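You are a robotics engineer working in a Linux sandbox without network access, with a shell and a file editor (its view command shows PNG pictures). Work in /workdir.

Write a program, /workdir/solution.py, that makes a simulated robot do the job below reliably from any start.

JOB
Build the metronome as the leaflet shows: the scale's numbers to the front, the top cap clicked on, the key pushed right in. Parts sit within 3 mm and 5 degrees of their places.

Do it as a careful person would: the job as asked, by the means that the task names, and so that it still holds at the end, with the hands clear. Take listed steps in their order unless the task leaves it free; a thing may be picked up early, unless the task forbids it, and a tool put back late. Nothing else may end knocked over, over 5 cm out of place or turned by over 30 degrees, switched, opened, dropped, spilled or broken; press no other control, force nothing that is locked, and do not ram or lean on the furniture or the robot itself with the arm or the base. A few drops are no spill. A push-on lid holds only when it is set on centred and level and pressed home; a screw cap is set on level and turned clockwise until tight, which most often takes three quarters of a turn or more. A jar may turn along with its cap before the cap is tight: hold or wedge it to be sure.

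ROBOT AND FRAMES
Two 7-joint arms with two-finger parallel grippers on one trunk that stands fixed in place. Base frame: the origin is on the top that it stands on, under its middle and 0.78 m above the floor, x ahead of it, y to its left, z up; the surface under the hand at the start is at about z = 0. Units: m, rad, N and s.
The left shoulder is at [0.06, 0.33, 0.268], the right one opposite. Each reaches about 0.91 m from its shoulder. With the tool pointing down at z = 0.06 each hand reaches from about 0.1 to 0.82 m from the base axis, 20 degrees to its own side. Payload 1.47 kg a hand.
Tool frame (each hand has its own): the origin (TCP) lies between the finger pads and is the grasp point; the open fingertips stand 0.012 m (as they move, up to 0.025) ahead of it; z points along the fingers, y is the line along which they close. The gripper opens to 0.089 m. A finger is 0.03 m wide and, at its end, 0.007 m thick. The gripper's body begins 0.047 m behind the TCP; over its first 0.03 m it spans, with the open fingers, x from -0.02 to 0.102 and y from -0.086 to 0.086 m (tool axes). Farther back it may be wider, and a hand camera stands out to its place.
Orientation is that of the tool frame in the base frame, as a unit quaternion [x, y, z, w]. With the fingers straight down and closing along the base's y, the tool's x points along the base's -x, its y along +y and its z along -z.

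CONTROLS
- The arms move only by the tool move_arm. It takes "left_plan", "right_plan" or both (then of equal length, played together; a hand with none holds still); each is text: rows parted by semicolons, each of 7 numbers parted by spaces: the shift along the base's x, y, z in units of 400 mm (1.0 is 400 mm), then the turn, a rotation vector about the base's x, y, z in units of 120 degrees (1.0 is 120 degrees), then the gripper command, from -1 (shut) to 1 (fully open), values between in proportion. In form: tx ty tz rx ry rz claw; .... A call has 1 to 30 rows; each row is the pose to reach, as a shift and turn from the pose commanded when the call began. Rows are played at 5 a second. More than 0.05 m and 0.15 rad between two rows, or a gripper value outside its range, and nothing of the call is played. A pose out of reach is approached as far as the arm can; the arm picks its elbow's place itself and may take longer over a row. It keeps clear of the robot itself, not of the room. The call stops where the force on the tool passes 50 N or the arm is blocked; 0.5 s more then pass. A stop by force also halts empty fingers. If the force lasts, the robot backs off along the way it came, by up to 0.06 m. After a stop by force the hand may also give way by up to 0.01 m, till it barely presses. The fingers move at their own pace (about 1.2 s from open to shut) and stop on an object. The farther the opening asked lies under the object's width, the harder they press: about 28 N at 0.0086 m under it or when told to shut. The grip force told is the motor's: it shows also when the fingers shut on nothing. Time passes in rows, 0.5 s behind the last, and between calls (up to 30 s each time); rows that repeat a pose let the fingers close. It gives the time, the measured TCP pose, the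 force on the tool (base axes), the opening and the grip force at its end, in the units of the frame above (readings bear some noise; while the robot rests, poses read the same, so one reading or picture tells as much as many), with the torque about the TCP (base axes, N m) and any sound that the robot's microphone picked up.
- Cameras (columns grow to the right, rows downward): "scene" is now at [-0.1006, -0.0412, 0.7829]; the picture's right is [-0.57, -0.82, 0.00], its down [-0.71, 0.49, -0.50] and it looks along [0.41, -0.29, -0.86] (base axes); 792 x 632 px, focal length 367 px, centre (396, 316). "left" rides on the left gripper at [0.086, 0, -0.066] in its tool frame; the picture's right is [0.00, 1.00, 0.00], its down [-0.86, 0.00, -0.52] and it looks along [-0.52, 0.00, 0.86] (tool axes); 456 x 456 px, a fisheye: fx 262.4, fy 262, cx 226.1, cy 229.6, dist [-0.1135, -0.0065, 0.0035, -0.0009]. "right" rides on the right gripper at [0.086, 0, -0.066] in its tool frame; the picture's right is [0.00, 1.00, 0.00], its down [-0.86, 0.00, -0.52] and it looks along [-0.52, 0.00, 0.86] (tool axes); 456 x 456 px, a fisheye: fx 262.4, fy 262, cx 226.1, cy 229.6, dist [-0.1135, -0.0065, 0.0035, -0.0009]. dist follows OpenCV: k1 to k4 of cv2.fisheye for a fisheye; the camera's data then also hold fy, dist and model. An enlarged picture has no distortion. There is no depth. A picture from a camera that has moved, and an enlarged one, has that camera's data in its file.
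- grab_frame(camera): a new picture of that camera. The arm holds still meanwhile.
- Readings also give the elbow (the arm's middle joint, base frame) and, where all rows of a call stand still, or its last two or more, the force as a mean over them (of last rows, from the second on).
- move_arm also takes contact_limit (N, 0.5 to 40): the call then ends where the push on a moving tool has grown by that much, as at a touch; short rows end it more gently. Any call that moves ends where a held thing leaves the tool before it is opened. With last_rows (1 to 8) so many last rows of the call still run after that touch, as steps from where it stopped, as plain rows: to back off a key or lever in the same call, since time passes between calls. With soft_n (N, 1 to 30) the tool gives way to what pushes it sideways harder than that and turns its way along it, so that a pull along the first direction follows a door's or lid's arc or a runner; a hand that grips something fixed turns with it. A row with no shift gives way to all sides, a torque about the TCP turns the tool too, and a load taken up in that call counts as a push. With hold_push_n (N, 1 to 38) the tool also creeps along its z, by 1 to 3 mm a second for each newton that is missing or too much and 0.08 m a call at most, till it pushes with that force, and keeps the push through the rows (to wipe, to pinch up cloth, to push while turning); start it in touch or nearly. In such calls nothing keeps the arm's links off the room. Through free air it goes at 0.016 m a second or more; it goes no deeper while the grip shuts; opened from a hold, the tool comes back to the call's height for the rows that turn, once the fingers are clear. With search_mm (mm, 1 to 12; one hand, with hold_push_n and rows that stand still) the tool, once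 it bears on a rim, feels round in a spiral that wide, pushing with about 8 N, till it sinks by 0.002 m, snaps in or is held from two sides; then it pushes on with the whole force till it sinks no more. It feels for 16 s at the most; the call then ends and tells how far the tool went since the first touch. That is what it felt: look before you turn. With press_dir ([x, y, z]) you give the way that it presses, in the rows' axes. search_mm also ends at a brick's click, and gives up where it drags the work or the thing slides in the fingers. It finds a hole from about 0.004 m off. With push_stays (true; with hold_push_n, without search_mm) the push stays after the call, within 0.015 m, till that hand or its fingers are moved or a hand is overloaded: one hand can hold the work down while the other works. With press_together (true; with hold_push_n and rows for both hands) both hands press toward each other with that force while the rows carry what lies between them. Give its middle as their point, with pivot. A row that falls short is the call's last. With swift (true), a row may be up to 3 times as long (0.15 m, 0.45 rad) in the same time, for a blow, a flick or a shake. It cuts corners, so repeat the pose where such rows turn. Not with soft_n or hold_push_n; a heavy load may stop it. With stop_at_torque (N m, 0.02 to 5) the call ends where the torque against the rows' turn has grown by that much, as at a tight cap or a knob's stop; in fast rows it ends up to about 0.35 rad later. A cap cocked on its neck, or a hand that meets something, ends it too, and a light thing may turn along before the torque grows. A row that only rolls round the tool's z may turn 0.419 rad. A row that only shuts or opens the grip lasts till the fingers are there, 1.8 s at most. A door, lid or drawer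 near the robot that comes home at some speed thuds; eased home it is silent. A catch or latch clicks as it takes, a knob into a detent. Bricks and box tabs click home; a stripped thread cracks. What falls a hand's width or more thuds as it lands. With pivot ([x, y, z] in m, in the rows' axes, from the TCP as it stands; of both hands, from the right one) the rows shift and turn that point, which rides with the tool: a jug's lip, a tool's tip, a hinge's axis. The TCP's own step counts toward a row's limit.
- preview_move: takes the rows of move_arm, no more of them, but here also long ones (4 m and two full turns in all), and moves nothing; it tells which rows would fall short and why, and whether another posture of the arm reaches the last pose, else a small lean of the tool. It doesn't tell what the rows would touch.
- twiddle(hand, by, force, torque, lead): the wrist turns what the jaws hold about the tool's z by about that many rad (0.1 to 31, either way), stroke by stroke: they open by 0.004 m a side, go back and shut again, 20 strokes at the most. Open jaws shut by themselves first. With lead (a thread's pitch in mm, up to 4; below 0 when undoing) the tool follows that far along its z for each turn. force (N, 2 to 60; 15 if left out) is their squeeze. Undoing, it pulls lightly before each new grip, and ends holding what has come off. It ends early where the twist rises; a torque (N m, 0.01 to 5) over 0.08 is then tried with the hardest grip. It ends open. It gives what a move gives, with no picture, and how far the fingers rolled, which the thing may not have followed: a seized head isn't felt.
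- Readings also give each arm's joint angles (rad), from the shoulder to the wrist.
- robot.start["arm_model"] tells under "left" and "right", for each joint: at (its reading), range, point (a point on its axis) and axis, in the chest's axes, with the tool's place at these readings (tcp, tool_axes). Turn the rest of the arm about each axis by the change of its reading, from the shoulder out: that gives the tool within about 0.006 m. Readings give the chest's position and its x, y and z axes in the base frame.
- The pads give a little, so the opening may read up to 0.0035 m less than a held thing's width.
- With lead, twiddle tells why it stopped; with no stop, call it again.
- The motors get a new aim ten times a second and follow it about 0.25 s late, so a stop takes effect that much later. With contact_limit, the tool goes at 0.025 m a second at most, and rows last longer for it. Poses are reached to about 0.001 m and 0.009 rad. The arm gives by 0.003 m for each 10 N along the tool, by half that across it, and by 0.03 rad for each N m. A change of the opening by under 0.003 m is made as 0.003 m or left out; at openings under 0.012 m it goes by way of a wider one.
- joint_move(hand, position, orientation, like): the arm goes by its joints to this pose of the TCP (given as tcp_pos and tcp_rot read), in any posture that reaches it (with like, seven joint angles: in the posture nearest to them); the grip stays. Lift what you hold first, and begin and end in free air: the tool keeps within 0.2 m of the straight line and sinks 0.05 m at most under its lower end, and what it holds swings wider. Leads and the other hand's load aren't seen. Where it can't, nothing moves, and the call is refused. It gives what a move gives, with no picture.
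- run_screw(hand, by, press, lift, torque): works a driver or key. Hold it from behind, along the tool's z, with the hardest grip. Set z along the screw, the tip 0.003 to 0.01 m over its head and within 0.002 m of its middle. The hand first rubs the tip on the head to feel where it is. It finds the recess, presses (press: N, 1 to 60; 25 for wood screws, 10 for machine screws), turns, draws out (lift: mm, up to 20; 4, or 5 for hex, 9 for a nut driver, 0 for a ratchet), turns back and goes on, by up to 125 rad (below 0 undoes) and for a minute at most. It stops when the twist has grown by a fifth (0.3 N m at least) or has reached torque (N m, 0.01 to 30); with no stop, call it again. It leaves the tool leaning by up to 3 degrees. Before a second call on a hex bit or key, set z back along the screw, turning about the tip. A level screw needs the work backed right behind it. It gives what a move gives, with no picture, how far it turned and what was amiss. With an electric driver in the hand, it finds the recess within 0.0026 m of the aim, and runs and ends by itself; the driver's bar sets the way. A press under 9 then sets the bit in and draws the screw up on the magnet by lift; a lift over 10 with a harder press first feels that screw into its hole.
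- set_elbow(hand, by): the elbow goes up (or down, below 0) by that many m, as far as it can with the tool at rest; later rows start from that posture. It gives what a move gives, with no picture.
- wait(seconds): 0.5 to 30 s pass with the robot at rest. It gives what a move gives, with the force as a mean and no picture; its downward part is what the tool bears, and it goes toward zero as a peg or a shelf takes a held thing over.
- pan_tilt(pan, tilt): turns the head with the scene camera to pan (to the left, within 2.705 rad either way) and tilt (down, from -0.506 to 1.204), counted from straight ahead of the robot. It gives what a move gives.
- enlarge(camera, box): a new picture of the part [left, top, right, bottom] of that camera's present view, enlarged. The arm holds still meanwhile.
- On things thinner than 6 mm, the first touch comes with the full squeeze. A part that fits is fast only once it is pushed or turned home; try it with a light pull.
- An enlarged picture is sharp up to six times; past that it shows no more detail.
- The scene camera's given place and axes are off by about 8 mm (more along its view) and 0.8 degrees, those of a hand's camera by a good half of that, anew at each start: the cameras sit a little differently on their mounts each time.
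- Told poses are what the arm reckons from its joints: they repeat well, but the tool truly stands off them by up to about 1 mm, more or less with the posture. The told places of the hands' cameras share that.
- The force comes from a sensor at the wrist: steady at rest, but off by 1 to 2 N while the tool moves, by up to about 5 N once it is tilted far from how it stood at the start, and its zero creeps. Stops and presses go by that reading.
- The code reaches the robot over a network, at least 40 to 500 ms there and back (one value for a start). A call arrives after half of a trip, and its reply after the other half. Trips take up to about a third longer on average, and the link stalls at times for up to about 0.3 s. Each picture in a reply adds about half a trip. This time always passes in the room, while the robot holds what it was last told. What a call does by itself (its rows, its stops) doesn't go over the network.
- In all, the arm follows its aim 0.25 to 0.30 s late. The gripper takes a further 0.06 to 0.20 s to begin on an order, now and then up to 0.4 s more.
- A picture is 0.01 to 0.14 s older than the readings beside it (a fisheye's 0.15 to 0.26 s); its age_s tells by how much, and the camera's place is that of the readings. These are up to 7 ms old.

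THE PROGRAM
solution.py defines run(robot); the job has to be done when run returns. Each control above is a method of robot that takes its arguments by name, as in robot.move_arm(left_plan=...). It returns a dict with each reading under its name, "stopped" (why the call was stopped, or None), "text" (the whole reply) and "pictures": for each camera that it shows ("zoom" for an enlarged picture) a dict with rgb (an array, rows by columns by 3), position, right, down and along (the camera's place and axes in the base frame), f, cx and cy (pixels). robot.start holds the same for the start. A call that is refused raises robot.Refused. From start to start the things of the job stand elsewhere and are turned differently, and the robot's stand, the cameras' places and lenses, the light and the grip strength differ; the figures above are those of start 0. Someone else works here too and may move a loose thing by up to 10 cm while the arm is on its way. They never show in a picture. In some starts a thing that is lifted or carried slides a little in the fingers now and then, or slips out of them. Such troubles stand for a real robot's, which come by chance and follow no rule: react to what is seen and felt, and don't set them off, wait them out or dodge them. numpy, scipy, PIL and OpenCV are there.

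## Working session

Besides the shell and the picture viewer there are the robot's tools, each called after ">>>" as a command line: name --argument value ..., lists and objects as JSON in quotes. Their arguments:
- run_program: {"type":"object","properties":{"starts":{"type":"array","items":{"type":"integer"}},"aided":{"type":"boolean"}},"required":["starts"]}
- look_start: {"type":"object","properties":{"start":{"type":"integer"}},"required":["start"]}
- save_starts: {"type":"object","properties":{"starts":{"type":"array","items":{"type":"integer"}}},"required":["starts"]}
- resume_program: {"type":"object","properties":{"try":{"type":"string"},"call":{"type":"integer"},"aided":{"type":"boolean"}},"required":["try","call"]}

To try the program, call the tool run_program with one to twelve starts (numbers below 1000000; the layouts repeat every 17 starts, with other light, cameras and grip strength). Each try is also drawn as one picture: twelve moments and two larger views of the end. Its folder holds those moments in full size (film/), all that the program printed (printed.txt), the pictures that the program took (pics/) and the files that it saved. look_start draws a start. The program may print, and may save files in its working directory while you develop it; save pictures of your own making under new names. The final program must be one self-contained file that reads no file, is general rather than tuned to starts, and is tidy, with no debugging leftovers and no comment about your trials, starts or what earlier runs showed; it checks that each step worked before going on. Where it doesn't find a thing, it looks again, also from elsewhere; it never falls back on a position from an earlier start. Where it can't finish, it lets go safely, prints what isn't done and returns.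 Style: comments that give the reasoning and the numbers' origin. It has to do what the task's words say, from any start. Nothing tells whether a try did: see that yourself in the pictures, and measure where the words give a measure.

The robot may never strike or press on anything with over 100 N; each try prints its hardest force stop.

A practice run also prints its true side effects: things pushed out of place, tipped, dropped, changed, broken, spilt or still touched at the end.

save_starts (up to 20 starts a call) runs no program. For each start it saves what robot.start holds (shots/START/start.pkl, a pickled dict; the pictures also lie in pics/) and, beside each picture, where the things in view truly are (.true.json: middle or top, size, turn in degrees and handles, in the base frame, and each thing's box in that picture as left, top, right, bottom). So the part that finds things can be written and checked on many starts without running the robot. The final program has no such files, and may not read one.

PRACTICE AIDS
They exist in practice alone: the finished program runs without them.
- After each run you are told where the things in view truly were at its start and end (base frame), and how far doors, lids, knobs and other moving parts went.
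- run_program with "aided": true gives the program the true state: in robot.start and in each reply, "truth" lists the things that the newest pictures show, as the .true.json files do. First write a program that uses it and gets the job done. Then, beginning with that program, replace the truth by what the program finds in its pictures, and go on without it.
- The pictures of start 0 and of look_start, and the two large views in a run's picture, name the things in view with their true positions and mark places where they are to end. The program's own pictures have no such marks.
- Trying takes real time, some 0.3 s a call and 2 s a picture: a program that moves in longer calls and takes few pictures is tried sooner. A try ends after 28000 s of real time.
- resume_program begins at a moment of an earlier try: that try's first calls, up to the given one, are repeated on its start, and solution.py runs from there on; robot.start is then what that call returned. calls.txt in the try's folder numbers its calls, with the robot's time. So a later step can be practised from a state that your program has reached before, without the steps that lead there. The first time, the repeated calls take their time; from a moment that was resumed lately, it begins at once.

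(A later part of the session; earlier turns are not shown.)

View /tmp/m.png

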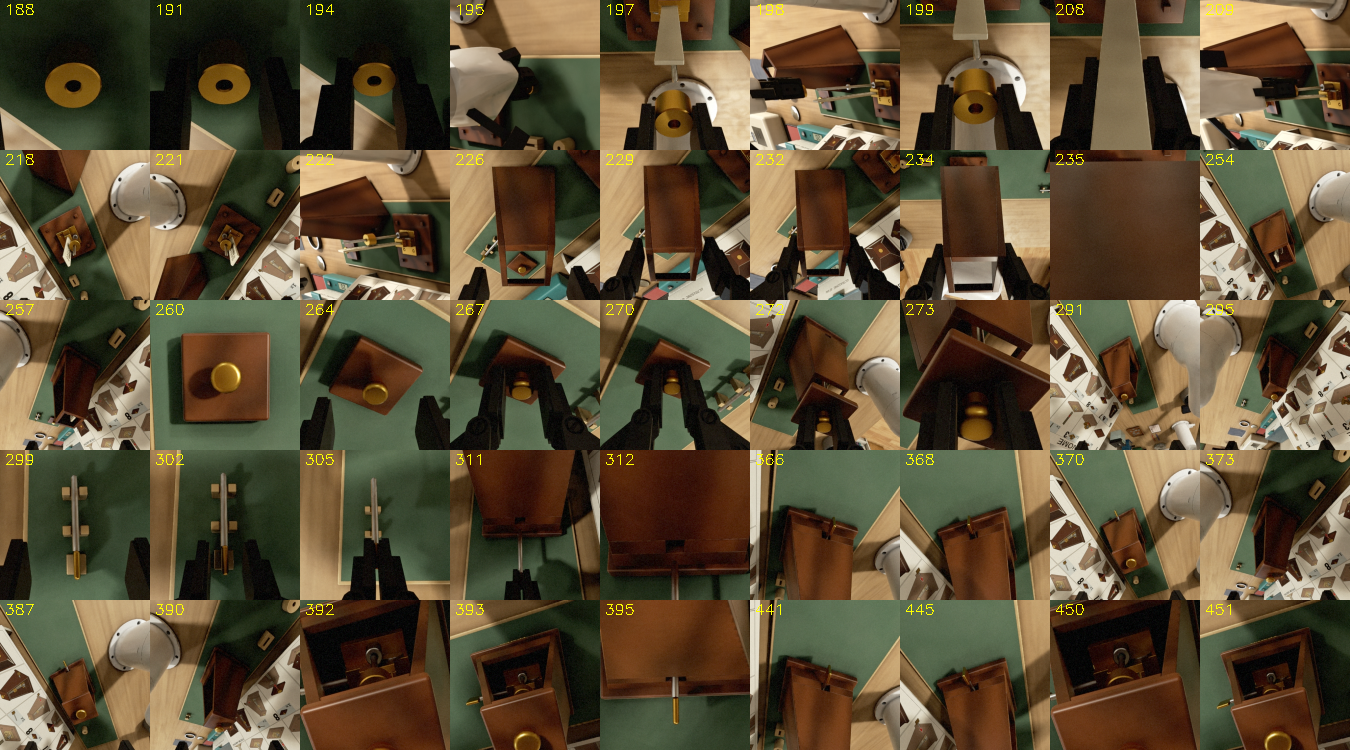

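View /workdir/runs/078_start3042/film.png

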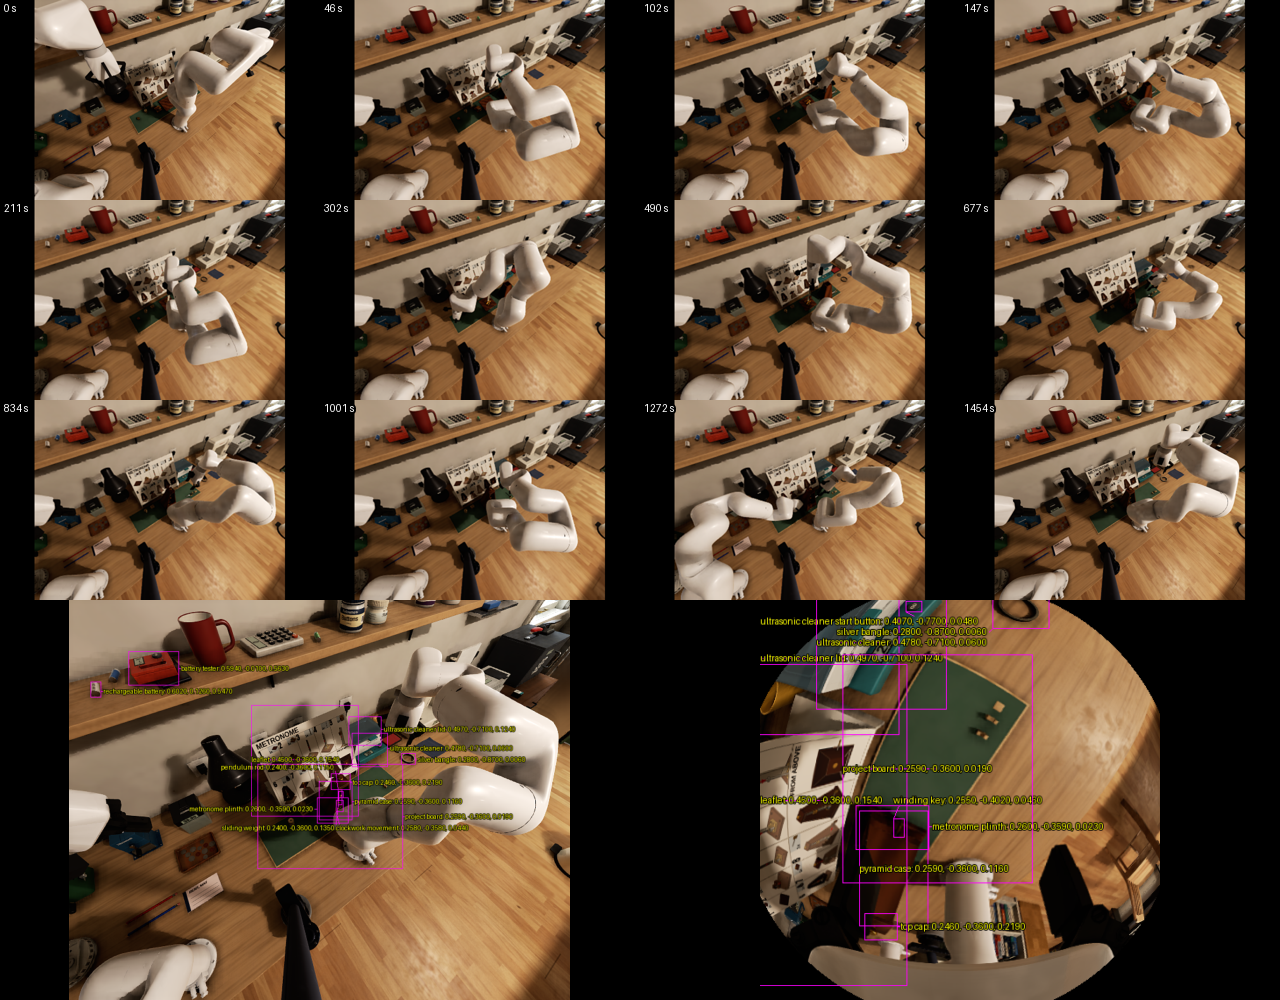

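```bash
cd /workdir && cmp solution.py dev/final_f.py && echo same && wc solution.py && python -m py_compile solution.py && echo compiles && grep -nE "open\(|truth|pickle|imwrite|imread|np\.load|np\.save|\.save\(" solution.py | head -20; grep -nE "^(import|from) " solution.py; grep -niE "#.*(trial|earlier run|start [0-9]|debug|todo)" solution.py | head; ls -dt */ | head
```

```text
same
  2195  14169 111769 solution.py
compiles
1341:    def open(self, opening):
1347:        self.open(max(self.arm.opening + 0.006, 0.02))
2028:        hand.open(hand.width + 3.5 * MM)
2047:        self.hand.open(self.hand.grip.opening)
2182:            self.hand.open(self.arm.opening + 0.01)
11:from contextlib import suppress
12:from functools import lru_cache
13:from itertools import product, zip_longest
15:import cv2
16:import numpy as np
17:from scipy.optimize import least_squares
18:from scipy.spatial import ConvexHull
19:from scipy.spatial.distance import cdist
20:from scipy.spatial.transform import Rotation
__pycache__/
runs/
dev/
src_077/
src_074/
src_073/
src_068/
shots/
src_062/
src_050/
```

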